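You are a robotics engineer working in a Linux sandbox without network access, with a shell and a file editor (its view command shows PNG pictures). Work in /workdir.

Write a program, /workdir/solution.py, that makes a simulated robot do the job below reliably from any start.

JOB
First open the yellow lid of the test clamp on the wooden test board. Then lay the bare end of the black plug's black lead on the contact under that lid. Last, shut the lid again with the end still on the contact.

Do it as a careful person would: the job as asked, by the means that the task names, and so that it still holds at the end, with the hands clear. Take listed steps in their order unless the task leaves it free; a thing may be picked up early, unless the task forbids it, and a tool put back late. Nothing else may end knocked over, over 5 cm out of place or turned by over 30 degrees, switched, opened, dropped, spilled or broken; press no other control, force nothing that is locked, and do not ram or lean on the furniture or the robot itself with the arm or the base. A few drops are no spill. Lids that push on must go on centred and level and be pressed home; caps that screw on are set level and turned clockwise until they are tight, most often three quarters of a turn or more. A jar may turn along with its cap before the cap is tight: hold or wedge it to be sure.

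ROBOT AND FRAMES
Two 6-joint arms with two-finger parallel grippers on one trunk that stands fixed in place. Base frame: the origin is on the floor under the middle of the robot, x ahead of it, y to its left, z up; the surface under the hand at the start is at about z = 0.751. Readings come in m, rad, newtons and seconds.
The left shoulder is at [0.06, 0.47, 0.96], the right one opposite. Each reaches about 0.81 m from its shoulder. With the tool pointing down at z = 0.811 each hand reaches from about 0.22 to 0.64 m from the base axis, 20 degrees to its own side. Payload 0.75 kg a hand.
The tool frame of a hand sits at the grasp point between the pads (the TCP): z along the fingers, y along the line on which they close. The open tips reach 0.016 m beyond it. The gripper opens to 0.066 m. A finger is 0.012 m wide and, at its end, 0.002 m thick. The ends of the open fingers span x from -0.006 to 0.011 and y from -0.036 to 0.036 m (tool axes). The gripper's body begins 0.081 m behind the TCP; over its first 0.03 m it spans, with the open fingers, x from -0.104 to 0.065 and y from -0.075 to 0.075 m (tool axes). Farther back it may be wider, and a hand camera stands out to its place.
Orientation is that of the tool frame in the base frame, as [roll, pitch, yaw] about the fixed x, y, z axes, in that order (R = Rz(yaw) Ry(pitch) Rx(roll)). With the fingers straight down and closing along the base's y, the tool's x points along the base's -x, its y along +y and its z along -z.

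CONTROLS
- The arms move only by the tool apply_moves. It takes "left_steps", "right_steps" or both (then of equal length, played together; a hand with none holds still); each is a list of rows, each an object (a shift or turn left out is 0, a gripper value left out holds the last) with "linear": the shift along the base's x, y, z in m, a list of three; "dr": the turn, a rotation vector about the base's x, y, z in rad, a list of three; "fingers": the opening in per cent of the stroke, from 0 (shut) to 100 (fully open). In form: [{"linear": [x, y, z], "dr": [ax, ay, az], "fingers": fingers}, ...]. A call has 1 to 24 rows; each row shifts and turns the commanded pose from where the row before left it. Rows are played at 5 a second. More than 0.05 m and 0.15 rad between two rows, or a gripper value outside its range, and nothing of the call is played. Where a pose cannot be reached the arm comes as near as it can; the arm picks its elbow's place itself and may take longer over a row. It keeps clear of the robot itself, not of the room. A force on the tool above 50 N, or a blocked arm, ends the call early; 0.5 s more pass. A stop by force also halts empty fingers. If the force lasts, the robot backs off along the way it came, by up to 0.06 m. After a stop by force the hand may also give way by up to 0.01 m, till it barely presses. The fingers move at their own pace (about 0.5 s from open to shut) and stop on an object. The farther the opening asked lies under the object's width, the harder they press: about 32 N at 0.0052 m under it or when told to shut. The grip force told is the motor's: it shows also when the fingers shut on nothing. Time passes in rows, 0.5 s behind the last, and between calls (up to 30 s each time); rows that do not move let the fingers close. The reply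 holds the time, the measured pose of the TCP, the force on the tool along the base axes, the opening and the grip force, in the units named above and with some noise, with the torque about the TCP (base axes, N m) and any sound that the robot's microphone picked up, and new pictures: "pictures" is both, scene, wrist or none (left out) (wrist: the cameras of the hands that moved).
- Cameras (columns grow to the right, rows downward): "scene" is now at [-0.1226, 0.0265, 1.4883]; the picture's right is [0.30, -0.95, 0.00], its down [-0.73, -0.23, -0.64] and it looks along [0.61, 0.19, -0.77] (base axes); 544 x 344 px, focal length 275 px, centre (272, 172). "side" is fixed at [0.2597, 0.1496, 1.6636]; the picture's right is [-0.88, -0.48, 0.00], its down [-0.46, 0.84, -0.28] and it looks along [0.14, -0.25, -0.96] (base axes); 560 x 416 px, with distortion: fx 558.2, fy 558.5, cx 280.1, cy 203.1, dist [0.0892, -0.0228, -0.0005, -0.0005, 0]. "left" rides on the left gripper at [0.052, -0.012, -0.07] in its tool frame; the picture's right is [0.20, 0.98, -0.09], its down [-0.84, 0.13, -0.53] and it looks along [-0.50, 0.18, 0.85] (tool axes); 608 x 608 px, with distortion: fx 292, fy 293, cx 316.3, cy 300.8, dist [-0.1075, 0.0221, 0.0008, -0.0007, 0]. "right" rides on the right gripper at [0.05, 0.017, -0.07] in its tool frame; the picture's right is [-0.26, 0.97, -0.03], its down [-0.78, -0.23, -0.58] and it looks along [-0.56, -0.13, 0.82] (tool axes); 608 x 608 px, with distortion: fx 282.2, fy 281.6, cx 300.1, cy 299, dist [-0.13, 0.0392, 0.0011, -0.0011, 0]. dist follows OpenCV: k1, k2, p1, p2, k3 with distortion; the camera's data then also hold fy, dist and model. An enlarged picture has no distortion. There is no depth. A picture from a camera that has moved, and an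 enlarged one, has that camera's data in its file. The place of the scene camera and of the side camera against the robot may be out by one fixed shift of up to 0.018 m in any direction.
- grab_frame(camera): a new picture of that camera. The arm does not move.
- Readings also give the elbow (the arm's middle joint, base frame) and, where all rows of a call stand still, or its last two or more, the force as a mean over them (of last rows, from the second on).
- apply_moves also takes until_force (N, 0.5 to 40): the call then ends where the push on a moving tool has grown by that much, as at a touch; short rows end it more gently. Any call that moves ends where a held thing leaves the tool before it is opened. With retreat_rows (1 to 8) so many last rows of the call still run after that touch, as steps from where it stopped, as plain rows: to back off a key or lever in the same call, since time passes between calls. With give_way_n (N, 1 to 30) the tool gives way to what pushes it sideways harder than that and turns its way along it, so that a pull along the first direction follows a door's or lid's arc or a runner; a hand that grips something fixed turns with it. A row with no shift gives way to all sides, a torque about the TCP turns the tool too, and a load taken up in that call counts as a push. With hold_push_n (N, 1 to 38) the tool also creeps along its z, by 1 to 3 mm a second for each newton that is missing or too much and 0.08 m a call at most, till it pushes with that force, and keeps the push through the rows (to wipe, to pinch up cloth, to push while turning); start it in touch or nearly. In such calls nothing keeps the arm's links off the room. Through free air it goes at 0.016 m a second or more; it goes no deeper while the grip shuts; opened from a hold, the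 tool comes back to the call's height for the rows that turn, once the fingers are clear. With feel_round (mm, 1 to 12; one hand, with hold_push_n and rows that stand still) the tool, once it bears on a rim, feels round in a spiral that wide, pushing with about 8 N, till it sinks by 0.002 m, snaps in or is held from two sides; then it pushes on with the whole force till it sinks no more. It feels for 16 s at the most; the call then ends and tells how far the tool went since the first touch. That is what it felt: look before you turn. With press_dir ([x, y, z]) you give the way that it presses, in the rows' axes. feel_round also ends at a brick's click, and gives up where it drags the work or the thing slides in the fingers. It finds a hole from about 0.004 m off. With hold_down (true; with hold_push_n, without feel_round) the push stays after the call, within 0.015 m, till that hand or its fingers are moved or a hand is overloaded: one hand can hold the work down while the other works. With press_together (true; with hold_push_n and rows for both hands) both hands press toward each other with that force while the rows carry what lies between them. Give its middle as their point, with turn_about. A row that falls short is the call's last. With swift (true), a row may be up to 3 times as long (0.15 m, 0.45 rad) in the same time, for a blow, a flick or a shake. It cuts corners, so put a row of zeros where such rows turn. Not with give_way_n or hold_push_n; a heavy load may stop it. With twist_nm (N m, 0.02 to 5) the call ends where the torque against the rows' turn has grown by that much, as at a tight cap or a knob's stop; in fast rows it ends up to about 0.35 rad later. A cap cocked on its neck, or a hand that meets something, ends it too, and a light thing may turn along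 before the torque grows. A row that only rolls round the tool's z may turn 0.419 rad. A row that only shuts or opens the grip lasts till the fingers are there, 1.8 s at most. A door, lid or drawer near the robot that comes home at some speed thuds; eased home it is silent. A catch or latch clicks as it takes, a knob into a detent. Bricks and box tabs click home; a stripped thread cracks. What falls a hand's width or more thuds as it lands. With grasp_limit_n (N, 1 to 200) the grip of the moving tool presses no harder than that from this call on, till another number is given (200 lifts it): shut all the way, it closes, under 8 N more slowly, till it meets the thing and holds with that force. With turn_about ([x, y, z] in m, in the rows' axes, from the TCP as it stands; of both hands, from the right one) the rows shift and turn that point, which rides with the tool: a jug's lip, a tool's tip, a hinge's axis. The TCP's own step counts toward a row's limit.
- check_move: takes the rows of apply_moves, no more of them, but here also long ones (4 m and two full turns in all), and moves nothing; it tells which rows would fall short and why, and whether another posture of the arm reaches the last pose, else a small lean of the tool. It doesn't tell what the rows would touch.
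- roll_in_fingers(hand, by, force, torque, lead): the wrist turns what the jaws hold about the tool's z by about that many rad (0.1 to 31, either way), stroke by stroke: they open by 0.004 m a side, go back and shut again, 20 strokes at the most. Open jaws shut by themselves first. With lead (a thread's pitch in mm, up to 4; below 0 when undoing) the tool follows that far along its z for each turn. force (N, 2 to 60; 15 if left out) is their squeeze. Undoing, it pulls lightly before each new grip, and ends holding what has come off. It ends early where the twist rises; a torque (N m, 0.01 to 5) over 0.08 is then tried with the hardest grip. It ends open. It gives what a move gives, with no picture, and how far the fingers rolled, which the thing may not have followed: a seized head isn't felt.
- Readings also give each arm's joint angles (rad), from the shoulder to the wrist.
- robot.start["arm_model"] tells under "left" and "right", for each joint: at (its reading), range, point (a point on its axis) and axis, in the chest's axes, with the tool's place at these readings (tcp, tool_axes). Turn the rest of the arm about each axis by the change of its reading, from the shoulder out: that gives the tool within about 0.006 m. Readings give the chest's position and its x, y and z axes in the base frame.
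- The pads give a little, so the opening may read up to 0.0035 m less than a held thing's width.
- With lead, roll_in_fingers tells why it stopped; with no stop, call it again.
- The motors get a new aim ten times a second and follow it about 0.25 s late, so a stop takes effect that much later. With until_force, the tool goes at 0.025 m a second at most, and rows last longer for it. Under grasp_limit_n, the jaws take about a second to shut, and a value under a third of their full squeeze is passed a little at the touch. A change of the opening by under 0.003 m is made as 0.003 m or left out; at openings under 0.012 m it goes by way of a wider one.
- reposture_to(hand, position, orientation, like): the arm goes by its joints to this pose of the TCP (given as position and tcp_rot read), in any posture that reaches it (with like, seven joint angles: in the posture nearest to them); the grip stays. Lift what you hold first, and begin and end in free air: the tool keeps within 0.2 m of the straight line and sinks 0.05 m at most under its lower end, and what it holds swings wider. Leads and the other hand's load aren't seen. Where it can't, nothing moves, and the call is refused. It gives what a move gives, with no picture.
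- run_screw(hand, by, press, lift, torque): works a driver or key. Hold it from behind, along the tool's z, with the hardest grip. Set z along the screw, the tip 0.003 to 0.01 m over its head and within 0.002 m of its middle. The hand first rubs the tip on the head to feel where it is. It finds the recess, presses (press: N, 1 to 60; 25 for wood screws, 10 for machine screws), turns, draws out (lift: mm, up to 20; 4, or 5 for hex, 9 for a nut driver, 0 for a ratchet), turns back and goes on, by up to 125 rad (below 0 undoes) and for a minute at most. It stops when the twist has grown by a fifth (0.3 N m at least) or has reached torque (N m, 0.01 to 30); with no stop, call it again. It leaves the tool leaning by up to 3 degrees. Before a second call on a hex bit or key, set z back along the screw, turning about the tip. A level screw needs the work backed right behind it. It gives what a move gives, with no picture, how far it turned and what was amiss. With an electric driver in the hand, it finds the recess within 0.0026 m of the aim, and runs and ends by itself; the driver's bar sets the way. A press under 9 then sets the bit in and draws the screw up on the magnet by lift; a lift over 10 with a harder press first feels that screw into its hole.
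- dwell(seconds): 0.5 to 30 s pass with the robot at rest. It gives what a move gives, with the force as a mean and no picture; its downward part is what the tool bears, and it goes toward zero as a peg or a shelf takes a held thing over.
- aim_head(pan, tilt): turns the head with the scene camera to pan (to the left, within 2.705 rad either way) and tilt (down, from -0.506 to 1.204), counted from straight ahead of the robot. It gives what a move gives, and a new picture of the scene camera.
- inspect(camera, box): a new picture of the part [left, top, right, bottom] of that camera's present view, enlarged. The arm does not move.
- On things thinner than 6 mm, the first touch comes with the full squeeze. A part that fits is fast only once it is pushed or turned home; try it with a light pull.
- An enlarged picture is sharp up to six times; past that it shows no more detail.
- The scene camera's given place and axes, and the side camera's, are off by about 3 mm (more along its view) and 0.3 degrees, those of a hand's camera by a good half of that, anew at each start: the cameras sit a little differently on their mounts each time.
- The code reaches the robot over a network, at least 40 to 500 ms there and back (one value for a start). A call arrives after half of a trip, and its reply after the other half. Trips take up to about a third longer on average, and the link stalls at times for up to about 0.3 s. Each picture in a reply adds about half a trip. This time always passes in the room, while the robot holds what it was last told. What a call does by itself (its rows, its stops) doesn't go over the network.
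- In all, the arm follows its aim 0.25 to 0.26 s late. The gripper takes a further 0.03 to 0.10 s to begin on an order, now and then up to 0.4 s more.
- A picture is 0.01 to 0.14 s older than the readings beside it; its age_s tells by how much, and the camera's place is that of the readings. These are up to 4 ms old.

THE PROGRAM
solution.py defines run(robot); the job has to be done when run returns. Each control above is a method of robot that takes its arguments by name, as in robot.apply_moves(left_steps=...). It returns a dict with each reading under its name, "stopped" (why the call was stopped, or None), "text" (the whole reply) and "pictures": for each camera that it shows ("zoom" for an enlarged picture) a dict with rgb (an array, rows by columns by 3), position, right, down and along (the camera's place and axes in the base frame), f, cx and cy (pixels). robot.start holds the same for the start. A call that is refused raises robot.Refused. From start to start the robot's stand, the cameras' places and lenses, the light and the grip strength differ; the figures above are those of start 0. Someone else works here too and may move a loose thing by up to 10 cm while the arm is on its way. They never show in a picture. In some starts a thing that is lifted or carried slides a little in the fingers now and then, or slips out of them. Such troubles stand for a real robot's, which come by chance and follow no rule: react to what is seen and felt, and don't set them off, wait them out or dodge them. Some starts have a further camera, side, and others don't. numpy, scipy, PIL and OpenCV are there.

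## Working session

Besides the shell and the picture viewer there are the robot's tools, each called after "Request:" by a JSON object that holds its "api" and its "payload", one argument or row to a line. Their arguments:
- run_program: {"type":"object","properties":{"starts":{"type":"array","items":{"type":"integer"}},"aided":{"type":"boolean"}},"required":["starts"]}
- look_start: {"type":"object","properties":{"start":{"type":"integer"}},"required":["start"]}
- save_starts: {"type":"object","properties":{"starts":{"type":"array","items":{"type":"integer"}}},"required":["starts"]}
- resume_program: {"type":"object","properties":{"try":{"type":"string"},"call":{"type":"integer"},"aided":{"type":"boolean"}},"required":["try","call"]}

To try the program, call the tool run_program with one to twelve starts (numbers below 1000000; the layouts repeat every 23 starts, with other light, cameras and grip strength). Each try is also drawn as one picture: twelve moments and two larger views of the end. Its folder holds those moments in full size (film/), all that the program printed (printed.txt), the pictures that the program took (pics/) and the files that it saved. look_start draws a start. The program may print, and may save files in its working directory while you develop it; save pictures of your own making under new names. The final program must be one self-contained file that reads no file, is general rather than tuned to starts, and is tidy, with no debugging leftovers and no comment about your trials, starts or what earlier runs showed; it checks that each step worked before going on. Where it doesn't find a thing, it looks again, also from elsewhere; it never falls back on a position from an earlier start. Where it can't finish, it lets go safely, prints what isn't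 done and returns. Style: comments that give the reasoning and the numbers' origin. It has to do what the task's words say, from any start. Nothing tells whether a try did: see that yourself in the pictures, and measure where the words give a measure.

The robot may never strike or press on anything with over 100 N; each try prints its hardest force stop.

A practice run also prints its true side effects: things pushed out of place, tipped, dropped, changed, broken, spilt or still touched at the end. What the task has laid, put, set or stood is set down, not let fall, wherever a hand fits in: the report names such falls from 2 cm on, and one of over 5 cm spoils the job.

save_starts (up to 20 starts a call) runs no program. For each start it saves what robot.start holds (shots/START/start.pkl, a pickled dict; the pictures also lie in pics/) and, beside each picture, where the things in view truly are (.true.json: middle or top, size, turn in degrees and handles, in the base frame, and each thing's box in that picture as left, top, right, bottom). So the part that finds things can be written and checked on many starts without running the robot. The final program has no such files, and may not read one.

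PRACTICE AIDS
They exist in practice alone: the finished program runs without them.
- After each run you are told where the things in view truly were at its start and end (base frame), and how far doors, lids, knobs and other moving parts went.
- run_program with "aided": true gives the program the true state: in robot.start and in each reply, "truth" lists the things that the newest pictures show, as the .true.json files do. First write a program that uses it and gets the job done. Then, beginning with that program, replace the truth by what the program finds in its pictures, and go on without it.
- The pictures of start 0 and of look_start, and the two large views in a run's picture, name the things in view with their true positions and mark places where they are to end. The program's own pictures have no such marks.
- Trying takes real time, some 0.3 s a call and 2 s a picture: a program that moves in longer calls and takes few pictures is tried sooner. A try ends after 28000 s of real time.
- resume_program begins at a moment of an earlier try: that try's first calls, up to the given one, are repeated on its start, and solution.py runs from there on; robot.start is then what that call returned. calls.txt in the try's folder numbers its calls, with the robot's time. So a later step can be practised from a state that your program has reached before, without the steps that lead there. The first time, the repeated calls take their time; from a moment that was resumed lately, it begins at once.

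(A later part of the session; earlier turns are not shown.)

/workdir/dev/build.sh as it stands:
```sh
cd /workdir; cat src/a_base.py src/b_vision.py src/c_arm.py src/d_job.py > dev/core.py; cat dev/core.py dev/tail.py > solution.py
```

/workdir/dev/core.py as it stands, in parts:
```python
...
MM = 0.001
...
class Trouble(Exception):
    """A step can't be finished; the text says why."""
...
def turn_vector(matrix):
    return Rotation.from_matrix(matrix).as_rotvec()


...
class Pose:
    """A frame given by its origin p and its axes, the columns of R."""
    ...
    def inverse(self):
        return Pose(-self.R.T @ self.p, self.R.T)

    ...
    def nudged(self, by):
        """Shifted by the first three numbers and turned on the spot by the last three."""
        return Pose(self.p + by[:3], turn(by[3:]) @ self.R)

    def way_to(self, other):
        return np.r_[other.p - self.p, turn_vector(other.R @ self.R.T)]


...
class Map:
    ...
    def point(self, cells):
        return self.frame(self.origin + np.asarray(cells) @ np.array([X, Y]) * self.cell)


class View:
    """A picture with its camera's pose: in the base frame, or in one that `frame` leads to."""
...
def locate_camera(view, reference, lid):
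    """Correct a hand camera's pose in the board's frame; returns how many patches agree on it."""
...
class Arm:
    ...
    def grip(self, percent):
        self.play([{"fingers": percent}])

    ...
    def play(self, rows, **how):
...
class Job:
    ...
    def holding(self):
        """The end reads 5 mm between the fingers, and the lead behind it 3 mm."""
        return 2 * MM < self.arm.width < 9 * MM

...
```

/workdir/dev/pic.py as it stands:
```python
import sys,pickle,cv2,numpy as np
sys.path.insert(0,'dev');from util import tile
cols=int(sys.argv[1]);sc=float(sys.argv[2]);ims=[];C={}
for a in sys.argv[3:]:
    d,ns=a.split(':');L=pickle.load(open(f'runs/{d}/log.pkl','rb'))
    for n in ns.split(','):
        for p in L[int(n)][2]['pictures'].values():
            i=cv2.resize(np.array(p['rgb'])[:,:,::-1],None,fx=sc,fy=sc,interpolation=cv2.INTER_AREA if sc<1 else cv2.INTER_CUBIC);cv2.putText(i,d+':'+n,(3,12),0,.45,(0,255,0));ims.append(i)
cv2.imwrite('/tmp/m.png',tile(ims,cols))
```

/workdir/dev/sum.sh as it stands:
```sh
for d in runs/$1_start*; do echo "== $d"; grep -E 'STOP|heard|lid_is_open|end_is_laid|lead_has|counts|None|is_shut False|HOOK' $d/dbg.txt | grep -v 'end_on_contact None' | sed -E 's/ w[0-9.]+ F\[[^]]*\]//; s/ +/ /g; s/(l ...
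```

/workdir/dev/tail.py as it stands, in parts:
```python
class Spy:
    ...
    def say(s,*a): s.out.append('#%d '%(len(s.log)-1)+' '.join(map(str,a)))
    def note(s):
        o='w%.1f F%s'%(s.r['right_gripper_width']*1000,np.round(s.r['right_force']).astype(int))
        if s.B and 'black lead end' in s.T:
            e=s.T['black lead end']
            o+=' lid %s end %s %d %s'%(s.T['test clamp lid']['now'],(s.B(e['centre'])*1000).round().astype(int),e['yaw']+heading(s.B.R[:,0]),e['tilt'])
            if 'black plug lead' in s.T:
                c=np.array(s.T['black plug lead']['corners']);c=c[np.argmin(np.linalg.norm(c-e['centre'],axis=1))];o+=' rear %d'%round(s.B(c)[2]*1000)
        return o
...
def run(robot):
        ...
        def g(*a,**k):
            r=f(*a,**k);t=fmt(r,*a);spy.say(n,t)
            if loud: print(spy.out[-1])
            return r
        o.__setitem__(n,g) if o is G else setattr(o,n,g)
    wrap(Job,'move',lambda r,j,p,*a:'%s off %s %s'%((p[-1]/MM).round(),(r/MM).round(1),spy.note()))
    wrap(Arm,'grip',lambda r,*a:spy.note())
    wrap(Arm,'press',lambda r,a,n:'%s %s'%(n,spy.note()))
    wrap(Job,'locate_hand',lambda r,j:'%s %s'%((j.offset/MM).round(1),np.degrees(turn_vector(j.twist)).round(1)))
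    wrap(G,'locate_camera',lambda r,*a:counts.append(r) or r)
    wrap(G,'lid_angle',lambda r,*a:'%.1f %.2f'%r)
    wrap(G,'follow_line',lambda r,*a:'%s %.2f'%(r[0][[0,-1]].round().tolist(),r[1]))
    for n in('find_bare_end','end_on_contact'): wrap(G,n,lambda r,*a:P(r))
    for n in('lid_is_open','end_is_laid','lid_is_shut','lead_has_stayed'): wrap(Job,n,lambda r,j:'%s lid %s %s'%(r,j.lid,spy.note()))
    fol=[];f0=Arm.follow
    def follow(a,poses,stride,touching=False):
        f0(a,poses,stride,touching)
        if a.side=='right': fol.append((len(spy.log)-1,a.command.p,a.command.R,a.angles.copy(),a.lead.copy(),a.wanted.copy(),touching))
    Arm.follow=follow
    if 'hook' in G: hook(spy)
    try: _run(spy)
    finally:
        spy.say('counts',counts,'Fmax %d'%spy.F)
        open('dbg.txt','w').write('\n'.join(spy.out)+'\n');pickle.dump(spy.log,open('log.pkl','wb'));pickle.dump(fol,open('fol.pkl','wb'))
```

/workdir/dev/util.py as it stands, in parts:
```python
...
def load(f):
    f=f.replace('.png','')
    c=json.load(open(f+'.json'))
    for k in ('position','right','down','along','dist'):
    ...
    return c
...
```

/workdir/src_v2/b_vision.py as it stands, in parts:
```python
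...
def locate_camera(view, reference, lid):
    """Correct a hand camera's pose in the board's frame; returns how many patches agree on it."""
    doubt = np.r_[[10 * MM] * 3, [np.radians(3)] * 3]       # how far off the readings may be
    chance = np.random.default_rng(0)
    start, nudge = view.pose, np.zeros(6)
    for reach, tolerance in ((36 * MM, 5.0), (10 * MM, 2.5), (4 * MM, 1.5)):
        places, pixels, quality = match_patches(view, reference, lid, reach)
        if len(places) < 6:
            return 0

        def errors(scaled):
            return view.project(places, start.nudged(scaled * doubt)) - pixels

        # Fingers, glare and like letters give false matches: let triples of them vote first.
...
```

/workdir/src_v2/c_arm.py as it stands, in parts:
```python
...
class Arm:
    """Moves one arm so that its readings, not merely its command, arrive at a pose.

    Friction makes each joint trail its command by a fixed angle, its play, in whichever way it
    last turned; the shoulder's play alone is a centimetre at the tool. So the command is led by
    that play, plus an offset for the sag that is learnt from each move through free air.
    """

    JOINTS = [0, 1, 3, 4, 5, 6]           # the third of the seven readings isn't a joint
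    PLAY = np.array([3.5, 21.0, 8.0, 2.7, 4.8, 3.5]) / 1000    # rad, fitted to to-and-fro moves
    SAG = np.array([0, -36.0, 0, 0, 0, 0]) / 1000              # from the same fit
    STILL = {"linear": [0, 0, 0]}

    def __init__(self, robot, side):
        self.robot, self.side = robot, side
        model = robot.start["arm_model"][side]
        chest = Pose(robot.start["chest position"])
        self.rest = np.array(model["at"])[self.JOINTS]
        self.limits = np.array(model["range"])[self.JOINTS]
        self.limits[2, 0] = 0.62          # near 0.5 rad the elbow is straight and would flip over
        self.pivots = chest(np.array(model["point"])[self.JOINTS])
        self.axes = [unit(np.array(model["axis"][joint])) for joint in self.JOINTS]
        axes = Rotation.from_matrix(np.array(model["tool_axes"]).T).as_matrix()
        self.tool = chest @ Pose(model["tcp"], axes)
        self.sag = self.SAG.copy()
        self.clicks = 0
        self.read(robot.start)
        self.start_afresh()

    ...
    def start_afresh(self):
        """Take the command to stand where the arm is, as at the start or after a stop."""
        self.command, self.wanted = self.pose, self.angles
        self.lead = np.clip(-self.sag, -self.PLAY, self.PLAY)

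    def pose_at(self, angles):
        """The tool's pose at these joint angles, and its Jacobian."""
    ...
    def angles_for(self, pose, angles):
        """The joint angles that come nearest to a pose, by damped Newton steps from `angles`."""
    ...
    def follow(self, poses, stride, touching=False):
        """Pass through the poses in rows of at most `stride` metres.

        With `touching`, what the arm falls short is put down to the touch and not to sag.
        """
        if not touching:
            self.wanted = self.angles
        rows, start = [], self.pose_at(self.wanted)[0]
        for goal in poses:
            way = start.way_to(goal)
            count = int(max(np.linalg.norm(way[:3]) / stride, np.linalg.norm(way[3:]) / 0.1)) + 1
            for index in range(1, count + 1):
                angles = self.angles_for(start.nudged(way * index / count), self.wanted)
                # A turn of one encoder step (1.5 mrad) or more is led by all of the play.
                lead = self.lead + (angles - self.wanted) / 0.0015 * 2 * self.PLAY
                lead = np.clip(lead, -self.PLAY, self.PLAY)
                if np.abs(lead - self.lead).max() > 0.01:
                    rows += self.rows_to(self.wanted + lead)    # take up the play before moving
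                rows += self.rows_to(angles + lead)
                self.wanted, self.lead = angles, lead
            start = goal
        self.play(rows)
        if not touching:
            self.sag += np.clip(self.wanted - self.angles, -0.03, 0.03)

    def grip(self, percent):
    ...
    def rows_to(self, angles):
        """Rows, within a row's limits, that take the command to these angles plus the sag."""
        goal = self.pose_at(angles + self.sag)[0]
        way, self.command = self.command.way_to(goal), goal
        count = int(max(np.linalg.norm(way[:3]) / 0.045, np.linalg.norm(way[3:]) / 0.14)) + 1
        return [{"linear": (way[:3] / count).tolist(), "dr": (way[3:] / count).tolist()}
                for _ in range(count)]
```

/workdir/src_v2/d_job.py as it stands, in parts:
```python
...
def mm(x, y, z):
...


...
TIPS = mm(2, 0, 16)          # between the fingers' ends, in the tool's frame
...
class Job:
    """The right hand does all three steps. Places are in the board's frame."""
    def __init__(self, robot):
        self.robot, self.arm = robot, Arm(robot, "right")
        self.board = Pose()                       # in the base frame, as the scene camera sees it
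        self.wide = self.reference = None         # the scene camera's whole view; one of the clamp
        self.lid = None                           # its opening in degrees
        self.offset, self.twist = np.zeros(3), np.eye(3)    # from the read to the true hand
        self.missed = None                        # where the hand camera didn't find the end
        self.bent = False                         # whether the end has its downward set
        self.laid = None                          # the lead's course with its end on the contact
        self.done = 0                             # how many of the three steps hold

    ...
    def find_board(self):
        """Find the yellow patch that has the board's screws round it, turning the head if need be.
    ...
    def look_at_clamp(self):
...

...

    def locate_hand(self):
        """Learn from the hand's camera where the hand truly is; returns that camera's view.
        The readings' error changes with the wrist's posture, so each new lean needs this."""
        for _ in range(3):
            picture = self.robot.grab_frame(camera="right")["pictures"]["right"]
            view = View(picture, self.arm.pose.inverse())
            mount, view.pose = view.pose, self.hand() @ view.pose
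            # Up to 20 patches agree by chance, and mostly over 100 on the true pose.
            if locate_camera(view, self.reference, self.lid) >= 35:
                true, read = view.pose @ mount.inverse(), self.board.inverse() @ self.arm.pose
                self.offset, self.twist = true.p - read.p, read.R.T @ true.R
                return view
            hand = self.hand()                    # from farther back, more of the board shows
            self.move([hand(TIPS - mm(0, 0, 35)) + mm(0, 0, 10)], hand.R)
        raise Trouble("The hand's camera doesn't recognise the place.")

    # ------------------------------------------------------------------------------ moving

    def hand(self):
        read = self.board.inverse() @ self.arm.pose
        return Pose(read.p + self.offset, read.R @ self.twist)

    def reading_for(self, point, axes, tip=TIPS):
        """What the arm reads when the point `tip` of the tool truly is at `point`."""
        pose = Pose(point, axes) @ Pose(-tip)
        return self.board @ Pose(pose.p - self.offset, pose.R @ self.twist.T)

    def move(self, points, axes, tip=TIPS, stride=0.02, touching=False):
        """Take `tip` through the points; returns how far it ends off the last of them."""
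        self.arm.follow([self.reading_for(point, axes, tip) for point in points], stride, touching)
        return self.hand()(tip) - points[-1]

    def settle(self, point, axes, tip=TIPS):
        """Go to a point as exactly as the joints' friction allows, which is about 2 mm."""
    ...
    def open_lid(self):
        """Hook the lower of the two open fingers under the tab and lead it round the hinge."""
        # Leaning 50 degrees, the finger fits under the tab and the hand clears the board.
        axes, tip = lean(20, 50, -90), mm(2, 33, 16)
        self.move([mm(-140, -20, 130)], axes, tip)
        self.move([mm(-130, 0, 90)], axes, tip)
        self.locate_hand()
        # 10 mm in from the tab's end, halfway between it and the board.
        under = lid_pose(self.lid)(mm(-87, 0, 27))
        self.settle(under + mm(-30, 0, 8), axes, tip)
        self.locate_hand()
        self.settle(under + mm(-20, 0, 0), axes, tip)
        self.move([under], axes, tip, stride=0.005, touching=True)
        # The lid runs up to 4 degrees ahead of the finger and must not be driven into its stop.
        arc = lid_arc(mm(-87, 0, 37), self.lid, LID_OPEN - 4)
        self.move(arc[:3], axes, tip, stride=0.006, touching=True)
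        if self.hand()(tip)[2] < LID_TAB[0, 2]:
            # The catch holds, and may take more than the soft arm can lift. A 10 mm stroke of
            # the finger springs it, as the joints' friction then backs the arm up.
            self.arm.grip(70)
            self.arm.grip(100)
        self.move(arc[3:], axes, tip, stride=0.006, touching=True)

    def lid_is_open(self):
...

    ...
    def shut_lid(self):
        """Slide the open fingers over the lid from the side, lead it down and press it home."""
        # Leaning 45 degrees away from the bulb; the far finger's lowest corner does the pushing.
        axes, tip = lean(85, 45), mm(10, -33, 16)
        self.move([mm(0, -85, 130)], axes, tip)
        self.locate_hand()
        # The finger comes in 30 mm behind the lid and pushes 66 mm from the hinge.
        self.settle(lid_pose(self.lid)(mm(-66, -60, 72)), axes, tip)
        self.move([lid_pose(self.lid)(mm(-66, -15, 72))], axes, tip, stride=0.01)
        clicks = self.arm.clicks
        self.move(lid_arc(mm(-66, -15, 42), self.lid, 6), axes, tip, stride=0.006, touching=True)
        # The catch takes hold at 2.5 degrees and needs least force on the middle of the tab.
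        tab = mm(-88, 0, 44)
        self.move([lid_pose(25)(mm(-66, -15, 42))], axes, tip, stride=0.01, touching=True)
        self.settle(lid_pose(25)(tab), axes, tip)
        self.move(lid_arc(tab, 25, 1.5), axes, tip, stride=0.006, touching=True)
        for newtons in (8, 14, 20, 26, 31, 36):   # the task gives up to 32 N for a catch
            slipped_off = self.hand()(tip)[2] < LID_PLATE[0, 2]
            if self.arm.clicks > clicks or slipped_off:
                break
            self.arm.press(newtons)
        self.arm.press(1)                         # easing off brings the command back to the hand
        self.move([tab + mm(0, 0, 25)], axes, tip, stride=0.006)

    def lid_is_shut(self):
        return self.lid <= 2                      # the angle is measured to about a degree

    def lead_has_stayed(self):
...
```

```bash
cd /workdir && python - <<'EOF'
p='src/c_arm.py';s=open(p).read()
s=s.replace('''    """Moves one arm so that its readings, not merely its command, arrive at a pose.

    Friction makes each joint trail its command by a fixed angle, its play, in whichever way it
    last turned; the shoulder's play alone is a centimetre at the tool. So the command is led by
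    that play, plus an offset for the sag that is learnt from each move through free air.
    """
''','''    """Moves one arm so that its readings, not merely its command, arrive at a pose.

    Friction makes each joint trail its command by a fixed angle, its play, in whichever way it
    last turned; the shoulder's play alone is a centimetre at the tool. So the command is led by
    that play and by the sag, and each move through free air corrects what error is left.
    """
''')
s=s.replace("SAG = np.array([0, -36.0, 0, 0, 0, 0])","SAG = np.array([0, -30.0, 0, 0, 0, 0])")
s=s.replace("        self.sag = self.SAG.copy()\n","")
s=s.replace("np.clip(-self.sag,","np.clip(-self.SAG,").replace("angles + self.sag)","angles + self.SAG)")
s=s.replace("is put down to the touch and not to sag.","is put down to the touch and not made up for.")
s=s.replace('''            self.sag += np.clip(self.wanted - self.angles, -0.03, 0.03)
''','''            # Rows are relative, so only the readings tell where the command really stands. The
            # correction is limited in case the hand was held up after all.
            off = self.command.way_to(self.pose_at(self.angles + self.lead + self.SAG)[0])
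            limit = np.repeat([20 * MM, 0.05], 3)
            self.command = self.command.nudged(np.clip(off, -limit, limit))
''')
s=s.rstrip('\n')+'''


class Calibration:
    """How a hand's true pose differs from the read one, learnt from sightings by its camera.

    Most of the difference comes from joints whose zeroes are off by a few degrees. Fitting those
    carries it over to new postures within 7 mm; the rest is taken from the newest sighting.
    """

    # The usual sizes of the six zeroes and of the scene camera's shift, and a sighting's noise.
    DOUBT = np.r_[np.radians([1, 1, 1, 3, 3, 3]), [8 * MM] * 3]
    NOISE = np.repeat([1 * MM, np.radians(0.4)], 3)

    def __init__(self, arm):
        self.arm, self.sightings = arm, []
        self.zeroes, self.rest = np.zeros(6), np.zeros(6)

    def effect(self, zeroes, angles):
        return self.arm.pose_at(angles)[0].way_to(self.arm.pose_at(angles + zeroes)[0])

    def learn(self, true):
        def misfit(scaled):
            zeroes, shift = np.split(scaled * self.DOUBT, [6])
            errors = [self.effect(zeroes, angles) + np.r_[shift, 0, 0, 0] - error
                      for angles, error in self.sightings]
            return np.r_[np.ravel(errors / self.NOISE), scaled]

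        self.sightings.append((self.arm.angles, self.arm.pose.way_to(true)))
        self.zeroes = (least_squares(misfit, np.zeros(9)).x * self.DOUBT)[:6]
        self.rest = self.sightings[-1][1] - self.effect(self.zeroes, self.arm.angles)

    def true_pose(self, further=0):
        """Where the hand is now, or would be if the zeroes were off by `further` more."""
        return self.arm.pose.nudged(self.effect(self.zeroes + further, self.arm.angles) + self.rest)

    def reading_for(self, true):
        """What the arm reads with the hand truly at this pose."""
        read, angles = true, self.arm.angles
        for _ in range(3):                # the error depends a little on the posture it leads to
            angles = self.arm.angles_for(read, angles)
            read = true.nudged(-self.effect(self.zeroes, angles) - self.rest)
        return read


'''
open(p,'w').write(s)

p='src/d_job.py';s=open(p).read()
s=s.replace("        self.offset, self.twist = np.zeros(3), np.eye(3)    # from the read to the true hand\n","")
s=s.replace('''        self.board = Pose()                       # in the base''','''        self.calibration = Calibration(self.arm)
        self.board = Pose()                       # in the base''')
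a=s.index("    def locate_hand(self):");b=s.index("    def move(self")
s=s[:a]+'''    def locate_hand(self):
        """Learn from the hand's camera where the hand truly is; returns that camera's view."""
        # The search reaches about 10 degrees, so it may also begin with a joint turned either way.
        turns = np.radians(np.diag([4, 0, 0, 8, 8, 8])[[3, 4, 5, 0]])
        for _ in range(3):
            picture = self.robot.grab_frame(camera="right")["pictures"]["right"]
            view = View(picture, self.arm.pose.inverse())
            mount, most, best = view.pose, 0, None
            for further in (0, *turns, *-turns):
                view.pose = self.board.inverse() @ self.calibration.true_pose(further) @ mount
                count = locate_camera(view, self.reference, self.lid)
                if count > most:
                    most, best = count, view.pose
                if most >= 80:                    # on the true pose, 90 to 500 patches agree
                    break
            if most >= 45:                        # and on a false one up to 40
                view.pose = best
                self.calibration.learn(self.board @ best @ mount.inverse())
                return view
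            hand = self.hand()                    # from farther back, more of the board shows
            self.move([hand(TIPS - mm(0, 0, 35)) + mm(0, 0, 10)], hand.R)
        raise Trouble("The hand's camera doesn't recognise the place.")

    # ------------------------------------------------------------------------------ moving

    def hand(self):
        return self.board.inverse() @ self.calibration.true_pose()

    def reading_for(self, point, axes, tip=TIPS):
        """What the arm reads when the point `tip` of the tool truly is at `point`."""
        return self.calibration.reading_for(self.board @ Pose(point, axes) @ Pose(-tip))

'''+s[b:]
s=s.replace('''        """Hook the lower of the two open fingers under the tab and lead it round the hinge."""
''','''        """Hook the lower of the two open fingers under the tab and lead it round the hinge."""
        if self.lid_is_open():
            return
''')
s=s.replace('''        return self.lid <= 2                      # the angle is measured to about a degree
''','''        # The angle reads up to 1.5 degrees high, and an unlatched lid rests at 2.5.
        return self.lid <= (3 if self.latched else 2)
''')
s=s.replace('''        self.move([tab + mm(0, 0, 25)], axes, tip, stride=0.006)
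''','''        self.latched = self.arm.clicks > clicks
        self.move([tab + mm(0, 0, 35)], axes, tip, stride=0.006)
''')
s=s.replace('''        clicks = self.arm.clicks
''','''        clicks, self.latched = self.arm.clicks, False
''')
s=s.replace('''        self.done = 0                             # how many''','''        self.latched = False                      # whether the catch was heard to take
        self.done = 0                             # how many''')
open(p,'w').write(s)
p='dev/tail.py';s=open(p).read()
s=s.replace("""lambda r,j:'%s %s'%((j.offset/MM).round(1),np.degrees(turn_vector(j.twist)).round(1)))""","""lambda r,j:'%s z %s'%((j.calibration.sightings[-1][1][:3]/MM).round(1),np.degrees(j.calibration.zeroes).round(1)))
    l0=Calibration.learn
    def learn(c,true):
        w=c.true_pose().way_to(true);surprise.append('%.0f/%.0f'%(np.linalg.norm(w[:3])/MM,np.degrees(np.linalg.norm(w[3:]))));l0(c,true)
    Calibration.learn=learn;surprise=[]""")
s=s.replace("spy.say('counts',counts,'Fmax %d'%spy.F)","spy.say('counts',*counts,'surprise',*surprise,'Fmax %d'%spy.F)")
open(p,'w').write(s)
EOF
sh dev/build.sh
cat > dev/t5.py <<'EOF'
# capture range of locate_camera under synthetic joint offsets, by replaying a log
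import sys,pickle,time;sys.path.insert(0,'dev')
from core import *
np.set_printoptions(suppress=True,linewidth=170)
class Rep:
    def __init__(s,L): s.L=L;s.start=L[0][2];s.i=2
    def __getattr__(s,n):
        def f(**k):
            s.i+=1;assert s.L[s.i][0]==n,(n,s.i,s.L[s.i][0]);return s.L[s.i][2]
        return f
def job_at(d,call):
    L=pickle.load(open('runs/'+d+'/log.pkl','rb'));r=Rep(L);j=Job(r);j.find_board()
    ref=max(i for i in range(call) if L[i][0]=='inspect' and L[i][1]==L[r.i+1][1]);r.i=ref-1;j.look_at_clamp()
    j.arm.read(L[call-1][2]);return j,L
if __name__=='__main__':
  for a in sys.argv[1:]:
    d,c=a.split(':');c=int(c);j,L=job_at(d,c)
    view=View(L[c][2]['pictures']['right'],j.arm.pose.inverse());mount=view.pose
    turns = np.radians(np.diag([4, 0, 0, 8, 8, 8])[[3, 4, 5, 0]]);o=[];t=time.time()
    for further in (0,*turns,*-turns):
        view.pose=j.board.inverse()@j.calibration.true_pose(further)@mount
        o.append(locate_camera(view,j.reference,j.lid))
    print(a,o,round(time.time()-t,1))
EOF
python dev/t5.py 017_start111:9 017_start111:24 017_start111:36 017_start111:50 017_start111:52 017_start111:89 014_start101:9 014_start107:24 2>&1 | tail -9
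```

```text
    d,c=a.split(':');c=int(c);j,L=job_at(d,c)
                                  ~~~~~~^^^^^
  File "/workdir/dev/t5.py", line 14, in job_at
    j.arm.read(L[call-1][2]);return j,L
    ~~~~~~~~~~^^^^^^^^^^^^^^
  File "/workdir/dev/core.py", line 507, in read
    axes = Rotation.from_euler("xyz", reply[self.side + "_tcp_rot"]).as_matrix()
                                      ~~~~~^^^^^^^^^^^^^^^^^^^^^^^^
KeyError: 'right_tcp_rot'
```

```bash
cd /workdir && grep -h grab runs/014_start107/calls.txt runs/014_start101/calls.txt | cut -d' ' -f1 | tr '\n' ' '; echo; python dev/t5.py 017_start111:9 017_start111:24 017_start111:36 017_start111:50 017_start111:52 017_start111:89 014_start101:9 $(grep -h grab runs/014_start107/calls.txt | cut -d' ' -f1 | sed 's/^/014_start107:/') 2>&1 | tail -14
```

```text
9 11 23 26 36 52 9 11 22 24 36 38 48 63 
017_start111:9 [513, 508, 287, 40, 8, 11, 13, 373, 5] 18.4
017_start111:24 [177, 177, 74, 178, 8, 0, 0, 34, 177] 9.8
017_start111:36 [314, 308, 113, 308, 262, 269, 309, 17, 304] 16.7
017_start111:50 [303, 313, 7, 149, 9, 10, 173, 6, 314] 16.4
017_start111:52 [61, 346, 11, 28, 4, 7, 343, 8, 21] 16.6
017_start111:89 [21, 396, 13, 48, 25, 15, 22, 396, 13] 14.4
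014_start101:9 [325, 325, 38, 325, 324, 324, 326, 324, 79] 15.3
014_start107:9 [313, 314, 312, 311, 15, 312, 13, 313, 313] 13.8
014_start107:11 [349, 340, 348, 348, 10, 351, 322, 348, 350] 15.2
014_start107:23 [123, 121, 124, 124, 13, 125, 10, 124, 121] 9.3
014_start107:26 [94, 93, 95, 99, 95, 95, 96, 95, 95] 9.4
014_start107:36 [199, 124, 191, 196, 194, 194, 18, 198, 198] 15.3
014_start107:52 [285, 36, 14, 59, 83, 284, 0, 285, 9] 13.9
```

```bash
cd /workdir && sed -i 's/for reach, tolerance in ((36 \* MM, 5.0), (10 \* MM, 2.5), (4 \* MM, 1.5)):/for reach, tolerance in zip(np.array([36, 30, 20, 10, 4]) * MM, (5, 5, 4, 2.5, 1.5)):/' src/b_vision.py && sh dev/build.sh && (python dev/t5.py 017_start111:9 017_start111:24 017_start111:36 017_start111:50 > /tmp/a.txt & python dev/t5.py 017_start111:52 017_start111:89 014_start101:9 014_start107:36 014_start107:52 > /tmp/b.txt; wait; cat /tmp/a.txt /tmp/b.txt)
```

```text
017_start111:9 [510, 513, 511, 513, 31, 15, 74, 330, 506] 34.0
017_start111:24 [178, 177, 47, 178, 0, 170, 0, 71, 177] 19.1
017_start111:36 [316, 308, 177, 308, 309, 317, 307, 51, 308] 30.6
017_start111:50 [316, 315, 12, 313, 16, 12, 315, 5, 316] 29.5
017_start111:52 [345, 346, 17, 27, 16, 13, 344, 8, 24] 29.1
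017_start111:89 [17, 399, 8, 391, 13, 8, 13, 398, 391] 28.8
014_start101:9 [326, 327, 61, 326, 327, 326, 326, 327, 327] 28.5
014_start107:36 [197, 197, 195, 195, 196, 195, 18, 196, 196] 28.8
014_start107:52 [285, 34, 9, 286, 285, 283, 3, 288, 55] 23.7
```

```bash
cd /workdir && python - <<'EOF'
p='src/d_job.py';s=open(p).read()
a=s.index("        # The search reaches about 10 degrees");b=s.index("            hand = self.hand()                    # from farther back")
s=s[:a]+'''        def search(further):
            view.pose = self.board.inverse() @ self.calibration.true_pose(further) @ mount
            return locate_camera(view, self.reference, self.lid), view.pose

        for _ in range(3):
            picture = self.robot.grab_frame(camera="right")["pictures"]["right"]
            view = View(picture, self.arm.pose.inverse())
            mount = view.pose
            found = [search(0)]
            if found[0][0] < 85:                  # on the true pose, mostly 90 to 500 patches agree
                # A search reaches about 10 degrees; begin others with a joint turned either way.
                turns = np.radians(np.diag([4, 0, 0, 8, 8, 8])[[0, 3, 4, 5]])
                found += [search(further) for further in (*turns, *-turns)]
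            count, view.pose = max(found, key=lambda result: result[0])
            if count >= 45:                       # up to 35 agree by chance
                self.calibration.learn(self.board @ view.pose @ mount.inverse())
                return view
'''+s[b:]
open(p,'w').write(s)
p='src/c_arm.py';s=open(p).read()
s=s.replace('''        self.zeroes = (least_squares(misfit, np.zeros(9)).x * self.DOUBT)[:6]
''','''        fit = least_squares(misfit, np.zeros(9), loss="soft_l1", f_scale=3)
        self.zeroes = (fit.x * self.DOUBT)[:6]
''')
open(p,'w').write(s)
EOF
sh dev/build.sh
```

```text
(no output)
```

Request:
{"api": "run_program", "payload": {
  "starts": [111,112,113],
  "aided": true
}}

```text
start 111: the program ran to its end; ended at 146 s after 68 calls; force stops 0; side effects: none; picture: runs/018_start111/film.png
truly, at the start (base frame, m): test clamp lid middle [0.455, -0.067, 0.796], turned to -0.0 degrees (shut 0.0, open 100.0); black lead end middle [0.556, -0.208, 0.761], turned 16.0 degrees; test clamp contact top [0.442, -0.066, 0.786], turned -94.0 degrees; blackened bulb middle [0.467, 0.043, 0.848], turned -94.0 degrees; breaker switch middle [0.472, 0.213, 0.829], turned to -28.0 degrees (shut -28.0, open 28.0); black plug lead middle [0.47, -0.284, 0.762]; black plug middle [0.424, -0.406, 0.766], turned 176.0 degrees; white lead end middle [0.498, 0.317, 0.761], turned -102.0 degrees; white plug middle [0.446, 0.364, 0.766], turned 176.0 degrees; white plug lead middle [0.492, 0.434, 0.762]
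truly, at the end (base frame, m): test clamp lid middle [0.455, -0.067, 0.797], turned to 0.5 degrees (shut 0.0, open 100.0); black lead end middle [0.436, -0.066, 0.788], turned 44.0 degrees; test clamp contact top [0.442, -0.066, 0.786], turned -94.0 degrees; black plug middle [0.408, -0.303, 0.766], turned -164.0 degrees; black plug lead middle [0.397, -0.172, 0.773]; breaker switch middle [0.472, 0.213, 0.829], turned to -28.0 degrees (shut -28.0, open 28.0); white plug middle [0.446, 0.364, 0.766], turned 176.0 degrees; white lead end middle [0.498, 0.317, 0.761], turned -102.0 degrees; white plug lead middle [0.492, 0.434, 0.762]
truly, parts that move: test clamp lid turns from 0 (shut) to 100 (open) degrees: -0 at the start, -0 to 97.7 on the way, 0.5 at the end; breaker switch turns from -28 (shut) to 28 (open) degrees: -28 at the start, -28 to -28 on the way, -28 at the end
Done: the lid is shut, with the bare end on the contact under it.

start 112: the program ran to its end; ended at 149 s after 66 calls; force stops 0; side effects: none; picture: runs/018_start112/film.png
truly, at the start (base frame, m): test clamp lid middle [0.416, -0.072, 0.802], turned to 15.8 degrees (shut 0.0, open 100.0); black lead end middle [0.51, -0.215, 0.756], turned 15.0 degrees; test clamp contact top [0.4, -0.071, 0.781], turned -96.0 degrees; blackened bulb middle [0.428, 0.037, 0.843], turned -96.0 degrees; black plug lead middle [0.422, -0.289, 0.757]; black plug middle [0.373, -0.411, 0.761], turned 174.0 degrees; breaker switch middle [0.437, 0.207, 0.824], turned to -28.0 degrees (shut -28.0, open 28.0); white lead end middle [0.466, 0.311, 0.756], turned -104.0 degrees; white plug middle [0.414, 0.359, 0.761], turned 174.0 degrees
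truly, at the end (base frame, m): test clamp lid middle [0.413, -0.072, 0.792], turned to 0.5 degrees (shut 0.0, open 100.0); black lead end middle [0.396, -0.071, 0.783], turned 42.0 degrees; test clamp contact top [0.4, -0.071, 0.781], turned -96.0 degrees; black plug middle [0.36, -0.306, 0.761], turned -163.0 degrees; black plug lead middle [0.351, -0.176, 0.768]; breaker switch middle [0.437, 0.207, 0.824], turned to -28.0 degrees (shut -28.0, open 28.0); white plug middle [0.414, 0.359, 0.761], turned 174.0 degrees; white plug lead middle [0.462, 0.428, 0.757]; white lead end middle [0.466, 0.311, 0.756], turned -104.0 degrees
truly, parts that move: test clamp lid turns from 0 (shut) to 100 (open) degrees: 15.8 at the start, 0.1 to 95.5 on the way, 0.5 at the end; breaker switch turns from -28 (shut) to 28 (open) degrees: -28 at the start, -28 to -28 on the way, -28 at the end
Done: the lid is shut, with the bare end on the contact under it.

start 113: the program ran to its end; ended at 155 s after 71 calls; force stops 0; side effects: none; picture: runs/018_start113/film.png
truly, at the start (base frame, m): test clamp lid middle [0.482, -0.002, 0.803], turned to 13.2 degrees (shut 0.0, open 100.0); black lead end middle [0.599, -0.127, 0.759], turned 24.0 degrees; test clamp contact top [0.466, -0.003, 0.784], turned -86.0 degrees; blackened bulb middle [0.476, 0.108, 0.846], turned -86.0 degrees; breaker switch middle [0.458, 0.278, 0.826], turned to -28.0 degrees (shut -28.0, open 28.0); black plug lead middle [0.524, -0.215, 0.76]; black plug middle [0.496, -0.342, 0.764], turned -176.0 degrees; white plug middle [0.411, 0.424, 0.764], turned -176.0 degrees
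truly, at the end (base frame, m): test clamp lid middle [0.479, -0.002, 0.794], turned to 0.4 degrees (shut 0.0, open 100.0); black lead end middle [0.461, -0.006, 0.786], turned 50.0 degrees; test clamp contact top [0.466, -0.003, 0.784], turned -86.0 degrees; black plug middle [0.463, -0.242, 0.764], turned -152.0 degrees; breaker switch middle [0.458, 0.278, 0.826], turned to -28.0 degrees (shut -28.0, open 28.0); black plug lead middle [0.433, -0.116, 0.771]; white plug middle [0.411, 0.424, 0.764], turned -176.0 degrees; blackened bulb middle [0.476, 0.108, 0.846], turned -86.0 degrees; white plug lead middle [0.447, 0.5, 0.76]
truly, parts that move: test clamp lid turns from 0 (shut) to 100 (open) degrees: 13.2 at the start, 0.1 to 97 on the way, 0.4 at the end; breaker switch turns from -28 (shut) to 28 (open) degrees: -28 at the start, -28 to -28 on the way, -28 at the end
Done: the lid is shut, with the bare end on the contact under it.
```

```bash
cd /workdir && sh dev/sum.sh 018; grep -E 'move|locate_hand' runs/018_start111/dbg.txt | sed -E 's/ w[0-9].*//; s/ +/ /g; s/move //' | tr '\n' ' '
```

```text
== runs/018_start111
#6 lid_is_open False lid 1.0 lid -0.0;#21 lid_is_open True lid 96.5 lid 97.7;#48 end_is_laid True lid 96.5 lid 97.7 end [-61 0 30] 48 4 rear 29;#60 heard click;#68 lead_has_stayed True lid 1.5 lid 0.5 end [-61 0 28] 48 0 rear 28;#68 counts 470 234 153 136 352 316 surprise 33/11 1/1 7/1 1/0 3/1 3/1 Fmax 19;#60 press 8 w65.3 F[-3 -6 12]
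== runs/018_start112
#6 lid_is_open False lid 16.0 lid 15.8;#21 lid_is_open True lid 95.0 lid 95.5;#48 end_is_laid True lid 95.0 lid 95.5 end [-59 -2 31] 47 5 rear 30;#58 heard click;#66 lead_has_stayed True lid 1.5 lid 0.5 end [-59 -1 29] 48 0 rear 29;#66 counts 401 378 174 147 381 317 surprise 18/5 0/0 6/1 1/0 3/1 1/0 Fmax 28;#59 press 1 w66.0 F[-1 -3  7]
== runs/018_start113
#6 lid_is_open False lid 14.0 lid 13.2;#25 lid_is_open True lid 95.5 lid 95.6;#52 end_is_laid True lid 95.5 lid 95.6 end [-60 -3 30] 46 3 rear 30;#63 heard click;#71 lead_has_stayed True lid 1.0 lid 0.4 end [-60 -3 29] 46 0 rear 29;#71 counts 265 308 110 99 274 263 surprise 17/3 1/0 3/1 1/0 3/1 6/0 Fmax 28;#63 press 8 w65.3 F[ 2 -1 12]
#7 [-140. -20. 130.] off [ 5.6 1.5 -4.3] #8 [-130. 0. 90.] off [ 0.3 -0.2 -0.9] #9 locate_hand [ -8.1 -31.2 -4. ] z [-0.9 -0.6 0.8 9.6 -1.2 1. ] #10 [-117. 0. 37.] off [0.4 0.5 0.3] #11 locate_hand [ -2.7 -38.1 -4.3] z [-1.3 -0.5 0.8 9.8 -1.5 0.5] #12 [-107. 0. 29.] off [-0.5 0.4 0.1] #13 [-87. 0. 29.] off [-0.1 -1.1 -0.4] #14 [-83. 0. 56.] off [ 0.3 -1.2 0.2] #16 [ 16. 0. 116.] off [-0.1 0.2 -1.8] #17 [ 3. -5. 168.] off [-0.1 -0.8 0.2] #18 [-17. -45. 238.] off [-1.1 -1. 1.8] #19 [ -60. -300. 330.] off [-2.4 0.6 4.8] #23 [ 47. -143. 112.] off [ 3. 1.5 -7.1] #24 locate_hand [ -5.3 -26.9 10.8] z [-2.7 -0.3 0.7 8.9 -2.5 0.4] #25 [ 60. -137. 47.] off [-0.1 -0.2 1.1] #26 locate_hand [ -5.9 -29.7 10. ] z [-2.8 -0.2 0.8 8.7 -2.7 0.7] #28 [ 62. -136. 18.] off [ 0.3 -0.3 -1. ] #29 [ 62. -136. 7.] off [ 0.9 -0.8 0.6] #30 [ 62. -136. 4.] off [2. 0.8 1.8] #31 [ 62. -136. 1.] off [2.5 1.1 4.8] #33 [ 56. -145. 50.] off [-0.1 0.2 1.2] #34 [ -95. -115. 50.] off [ 0.7 -0.2 -1.4] #35 [-73. -25. 60.] off [-0.4 -0.6 1.5] #36 locate_hand [ -3.7 -14.7 13.6] z [-2.9 -0.5 0.5 9.6 -2.5 -0.5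] #37 [-63. -7. 45.] off [-0.2 -0.1 -2.1] #38 [-63. -7. 34.] off [0.2 0.9 2.3] #39 [-63. -7. 31.] off [0.5 1.4 5.2] #40 [-63. -7. 28.] off [1.2 2.2 8. ] #42 [-75. -19. 71.] off [-1.4 1.3 1.8] #43 [-95. -59. 141.] off [ 1.7 -1.6 2.1] #44 [ -60. -300. 330.] off [-2.7 -0.4 3.4] #49 [ 0. -85. 130.] off [ 2.3 2.2 -6.2] #50 locate_hand [ 12. -16.5 25. ] z [-2.9 -0.9 0.5 9.9 -2.2 -0.9] #51 [ 49. -60. 91.] off [ 0.4 -1.1 -1.7] #52 [ 49. -15. 91.] off [-0.1 1.5 0.1] #54 [-64. -15. 49.] off [ 0.3 -0.8 2.1] #55 [-55. -15. 69.] off [0.7 0.2 4.6] #56 [-74. 0. 80.] off [ 0.2 -0.7 4.2] #57 [-74. 0. 80.] off [-0.1 -0.2 -2.6] #58 [-74. 0. 80.] off [0.1 1.1 3.3] #59 [-88. 0. 46.] off [ 0.6 -1. -2. ] #62 [-88. 0. 79.] off [ 2.2 -0.8 -4. ] #63 [-121. -24. 113.] off [-1.2 -0.4 0. ] #64 [-141. -64. 183.] off [-1.8 -0.1 2. ] #65 [ -60. -300. 330.] off [-0.3 1.4 -5. ] 
```

```bash
cd /workdir && for d in 018_start111 018_start112 018_start113 014_start104 017_start109; do echo $d $(tail -19 runs/$d/dbg.txt | grep -E 'move|press|grip|lead_has' | sed -E 's/^#[0-9]+ ([a-z]+).* F\[ *-?[0-9]+ +-?[0-9]+ +(-?[0-9]+)\] lid ([-0-9.]+) .*/\1:\3(\2N)/' | tr '\n' ' '); done; ls runs/018_start112/pics | tail -4; python dev/pic.py 3 0.9 018_start112:47,65
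```

```text
018_start111 move:9.6(-8N) move:9.6(-8N) move:9.6(3N) move:9.6(-8N) move:2.0(5N) press:0.1(12N) press:0.1(7N) move:0.5(-9N) move:0.5(-7N) move:0.5(-3N) move:0.5(-10N) grip:0.5(-9N) lead:0.5(-9N)
018_start112 move:95.5(4N) move:95.5(3N) move:8.5(6N) move:8.4(-9N) move:8.4(-8N) move:8.4(4N) move:0.6(5N) press:0.1(7N) move:0.5(-9N) move:0.5(-8N) move:0.5(-5N) move:0.5(-10N) grip:0.5(-10N) lead:0.5(-10N)
018_start113 move:95.6(2N) move:2.3(5N) move:2.3(-9N) move:2.3(-6N) move:2.3(-7N) move:1.9(8N) press:0.1(12N) press:0.1(9N) move:0.4(-8N) move:0.4(-6N) move:0.4(-4N) move:0.4(-11N) grip:0.4(-12N) lead:0.4(-12N)
014_start104 move:9.5(-10N) move:9.5(-9N) move:9.5(4N) move:9.5(-8N) move:1.7(4N) press:0.1(12N) press:0.2(10N) move:0.6(-8N) move:0.6(-8N) move:0.6(-5N) move:0.6(-12N) grip:0.6(-11N) lead:0.6(-11N)
017_start109 move:98.4(2N) move:9.3(6N) move:8.5(-11N) move:8.5(-7N) move:8.5(5N) move:2.1(5N) press:0.1(14N) press:0.1(9N) move:0.4(-10N) move:0.4(-9N) move:0.4(-4N) move:0.4(-11N) grip:0.4(-12N) lead:0.4(-12N)
085_zoom.json
085_zoom.png
087_zoom.json
087_zoom.png
```

View /tmp/m.png

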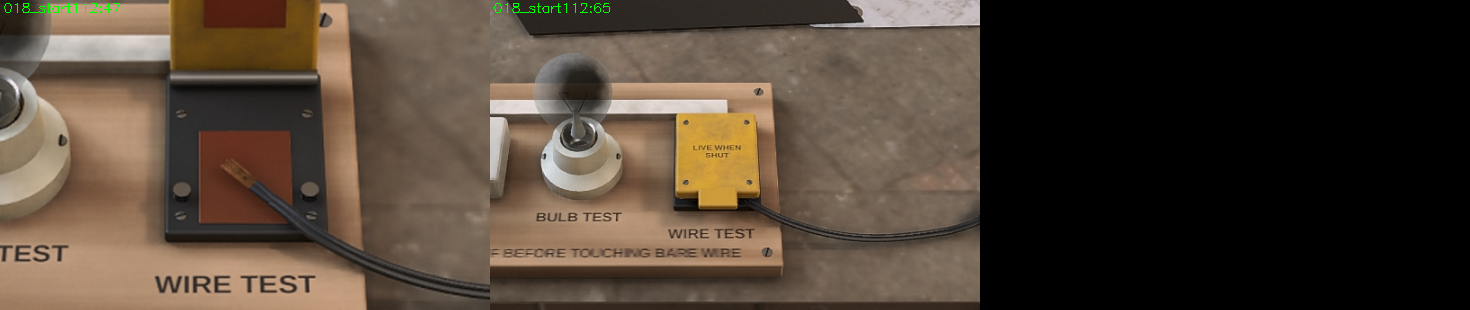

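```bash
cd /workdir && cat > dev/hook.py <<'EOF'


def hook(spy):
    state={'lay':0,'carry':0}
    lay0,carry0,touch0=Job.lay_end,Job.carry,Job.touch_down
    def drop(j):
        j.arm.grip(60);j.arm.play([j.arm.STILL]*3);j.arm.grip(0);spy.say('HOOK drop',state['lay'],spy.note())
    def lay_end(j):
        state['lay']+=1;state['carry']=0;lay0(j)
    def carry(j,point,axes):
        state['carry']+=1;n=state['lay'];last=point[1]>-0.04 and state['carry']>1
        if state['carry']==1: spy.say('HOOK held',spy.note().replace(' F[',' f['))
        if n==1 and state['carry']==1: carry0(j,point,axes);drop(j)
        if n==2 and state['carry']==2: carry0(j,point,axes);drop(j)
        if n==3 and last: point=point+mm(-8,-38,-4);carry0(j,point,axes);drop(j)
        if n==4 and last: point=point+mm(-6,-12,0);carry0(j,point,axes);drop(j)
        carry0(j,point,axes)
    def touch_down(j,point,axes):
        if state['lay']==5 and j.holding(): point=point+mm(8,14,0)
        touch0(j,point,axes)
    Job.lay_end,Job.carry,Job.touch_down=lay_end,carry,touch_down
EOF
cat dev/core.py dev/hook.py dev/tail.py > solution.py
cat > dev/sum2.sh <<'EOF'
for d in runs/$1_start*; do echo "== $d"; grep -E 'STOP|heard|end_is_laid|lead_has|counts|find_bare|end_on_contact \[|is_shut False|HOOK' $d/dbg.txt | sed -E 's/ w[0-9.]+ F\[[^]]*\]//; s/ f\[[^]]*\]//; s/ lid [-0-9.]+//g; s/ +/ /g; s/\[ /[/; s/\.([] ])/\1/g; s/find_bare_end/bare/; s/end_on_contact/onc/; s/end_is_laid/laid/; s/HOOK //' | cut -c1-170 | tr '\n' ';'; echo; done
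EOF
```

```text
(no output)
```

Request:
{"api": "run_program", "payload": {
  "starts": [112,113],
  "aided": true
}}

```text
start 112: the program ran to its end; ended at 415 s after 208 calls; force stops 1, the hardest at 59 N; side effects: black lead end was let fall 4 cm into its place; picture: runs/019_start112/film.png
truly, at the start (base frame, m): test clamp lid middle [0.416, -0.072, 0.802], turned to 15.8 degrees (shut 0.0, open 100.0); black lead end middle [0.51, -0.215, 0.756], turned 15.0 degrees; test clamp contact top [0.4, -0.071, 0.781], turned -96.0 degrees; blackened bulb middle [0.428, 0.037, 0.843], turned -96.0 degrees; black plug lead middle [0.422, -0.289, 0.757]; black plug middle [0.373, -0.411, 0.761], turned 174.0 degrees; breaker switch middle [0.437, 0.207, 0.824], turned to -28.0 degrees (shut -28.0, open 28.0); white lead end middle [0.466, 0.311, 0.756], turned -104.0 degrees; white plug middle [0.414, 0.359, 0.761], turned 174.0 degrees
truly, at the end (base frame, m): test clamp lid middle [0.465, -0.077, 0.826], turned to 95.5 degrees (shut 0.0, open 100.0); black lead end middle [0.398, -0.234, 0.757], turned 37.0 degrees; test clamp contact top [0.4, -0.071, 0.781], turned -96.0 degrees; black plug lead middle [0.354, -0.336, 0.758]; black plug middle [0.386, -0.458, 0.761], turned -142.0 degrees; breaker switch middle [0.437, 0.207, 0.824], turned to -28.0 degrees (shut -28.0, open 28.0); blackened bulb middle [0.428, 0.037, 0.843], turned -96.0 degrees; white plug middle [0.414, 0.359, 0.761], turned 174.0 degrees; white plug lead middle [0.462, 0.428, 0.757]; white lead end middle [0.466, 0.311, 0.756], turned -104.0 degrees
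truly, parts that move: test clamp lid turns from 0 (shut) to 100 (open) degrees: 15.8 at the start, 15.8 to 95.5 on the way, 95.5 at the end; breaker switch turns from -28 (shut) to 28 (open) degrees: -28 at the start, -28 to -28 on the way, -28 at the end
The lead has slipped out of the fingers.
The lead has slipped out of the fingers.
The lead has slipped out of the fingers.
The lead has slipped out of the fingers.
The hand doesn't get to where it is sent.
The right arm stopped in row 1 (right hand): the force on the tool passed its limit at 59 N (the readings are from after the stop); the commanded pose is now the measured one
The hand doesn't get to where it is sent.
The hand doesn't get to where it is sent.
The bare end doesn't come to lie on the contact. Not done: laying the bare end on the contact, shutting the lid on it.

start 113: the program ran to its end; ended at 331 s after 159 calls; force stops 0; side effects: none; picture: runs/019_start113/film.png
truly, at the start (base frame, m): test clamp lid middle [0.482, -0.002, 0.803], turned to 13.2 degrees (shut 0.0, open 100.0); black lead end middle [0.599, -0.127, 0.759], turned 24.0 degrees; test clamp contact top [0.466, -0.003, 0.784], turned -86.0 degrees; blackened bulb middle [0.476, 0.108, 0.846], turned -86.0 degrees; breaker switch middle [0.458, 0.278, 0.826], turned to -28.0 degrees (shut -28.0, open 28.0); black plug lead middle [0.524, -0.215, 0.76]; black plug middle [0.496, -0.342, 0.764], turned -176.0 degrees; white plug middle [0.411, 0.424, 0.764], turned -176.0 degrees
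truly, at the end (base frame, m): test clamp lid middle [0.479, -0.002, 0.794], turned to 0.1 degrees (shut 0.0, open 100.0); black lead end middle [0.458, -0.004, 0.786], turned 53.0 degrees; test clamp contact top [0.466, -0.003, 0.784], turned -86.0 degrees; black plug middle [0.464, -0.243, 0.764], turned -157.0 degrees; breaker switch middle [0.458, 0.278, 0.826], turned to -28.0 degrees (shut -28.0, open 28.0); black plug lead middle [0.436, -0.115, 0.77]; white plug middle [0.411, 0.424, 0.764], turned -176.0 degrees; blackened bulb middle [0.476, 0.108, 0.846], turned -86.0 degrees; white plug lead middle [0.447, 0.5, 0.76]
truly, parts that move: test clamp lid turns from 0 (shut) to 100 (open) degrees: 13.2 at the start, 0.1 to 97.8 on the way, 0.1 at the end; breaker switch turns from -28 (shut) to 28 (open) degrees: -28 at the start, -28 to -28 on the way, -28 at the end
The lead has slipped out of the fingers.
The lead has slipped out of the fingers.
The lead has slipped out of the fingers.
The fingers have missed the lead.
Done: the lid is shut, with the bare end on the contact under it.
```

```bash
cd /workdir && sh dev/sum2.sh 019
```

```text
== runs/019_start112
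#22 bare [65 -134 2] 17;#27 bare [66 -133 2] 15;#33 held w5.4 end [68 -130 2] 22 0 rear 2;#37 drop 1 end [65 -135 2] 19 0 rear 2;#44 laid False end [65 -135 2] 19 0 rear 2;#45 bare [61 -136 2] 14;#49 bare [62 -135 2] 12;#55 held w5.2 end [66 -135 2] 17 0 rear 2;#60 drop 2 end [-86 -98 3] 61 7 rear 3;#67 laid False end [-86 -98 3] 61 7 rear 3;#68 bare [-89 -100 2] 58;#73 bare [-88 -96 2] 58;#79 held w5.2 end [-81 -97 3] 57 3 rear 3;#85 drop 3 end [-93 -101 3] 60 7 rear 3;#92 laid False end [-93 -101 3] 60 7 rear 3;#93 bare [-96 -104 2] 56;#98 bare [-95 -100 2] 56;#104 held w5.2 end [-99 -98 3] 57 2 rear 3;#109 drop 4 end [-103 -84 3] 60 7 rear 3;#116 laid False end [-103 -84 3] 60 7 rear 3;#117 bare [-105 -86 2] 58;#121 bare [-104 -83 2] 56;#127 held w5.2 end [-99 -86 3] 56 3 rear 3;#143 laid False end [-50 -97 3] 47 7 rear 3;#144 bare [-52 -98 2] 43;#150 bare [-52 -97 2] 41;#157 STOP stopped in row 1 (right hand): the force on the tool passed its limit at 59 N (the readings are from after the stop); the commanded pose is now the measured one;#167 laid False end [-45 -96 3] 44 7 rear 3;#168 bare None;#179 laid False end [-45 -96 3] 44 7 rear 3;#180 bare [-48 -99 2] 41;#185 bare [-47 -97 2] 37;#191 held w5.2 end [-41 -98 3] 41 6 rear 3;#208 laid False end [-40 -163 3] 43 8 rear 3;#208 counts 402 375 171 144 177 145 419 167 454 188 417 165 373 566 326 520 557 299 352 surprise 18/5 0/0 6/1 1/0 1/0 1/0 2/1 1/0 1/0 1/0 2/0 2/0 3/0 1/0 1/0 1/0 1/0 1/0 ;
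== runs/019_start113
#25 bare [65 -134 2] 20;#29 bare [67 -134 2] 22;#35 held w5.3 end [67 -130 2] 22 0 rear 2;#39 drop 1 end [62 -135 2] 19 0 rear 2;#46 laid False end [62 -135 2] 19 0 rear 2;#47 bare [58 -136 2] 17;#51 bare [60 -135 2] 21;#57 held w5.3 end [64 -138 2] 16 0 rear 2;#62 drop 2 end [-82 -95 3] 59 8 rear 4;#69 laid False end [-82 -95 3] 59 8 rear 4;#70 bare [-83 -98 2] 58;#75 bare [-82 -94 2] 56;#81 held w5.3 end [-85 -92 3] 58 4 rear 3;#87 drop 3 end [-82 -51 20] 52 8 rear 19;#94 laid False end [-82 -51 20] 52 8 rear 19;#95 bare [-70 -54 2] 45;#99 bare [-69 -41 2] 61;#112 laid False end [-82 -51 20] 52 8 rear 19;#113 bare [-70 -55 2] 44;#119 bare [-68 -41 2] 62;#125 held w5.3 end [-80 -51 20] 47 0 rear 20;#139 onc [-65 -3 29] 49;#140 laid True end [-63 -1 30] 49 3 rear 29;#151 heard click;#159 lead_has_stayed True end [-63 -1 29] 49 0 rear 29;#159 counts 274 312 113 101 121 120 310 130 397 194 393 187 278 261 surprise 17/3 1/0 3/1 1/0 1/0 1/0 5/1 3/0 2/0 1/0 0/0 0/0 1/0 4/0 Fmax 42;
```

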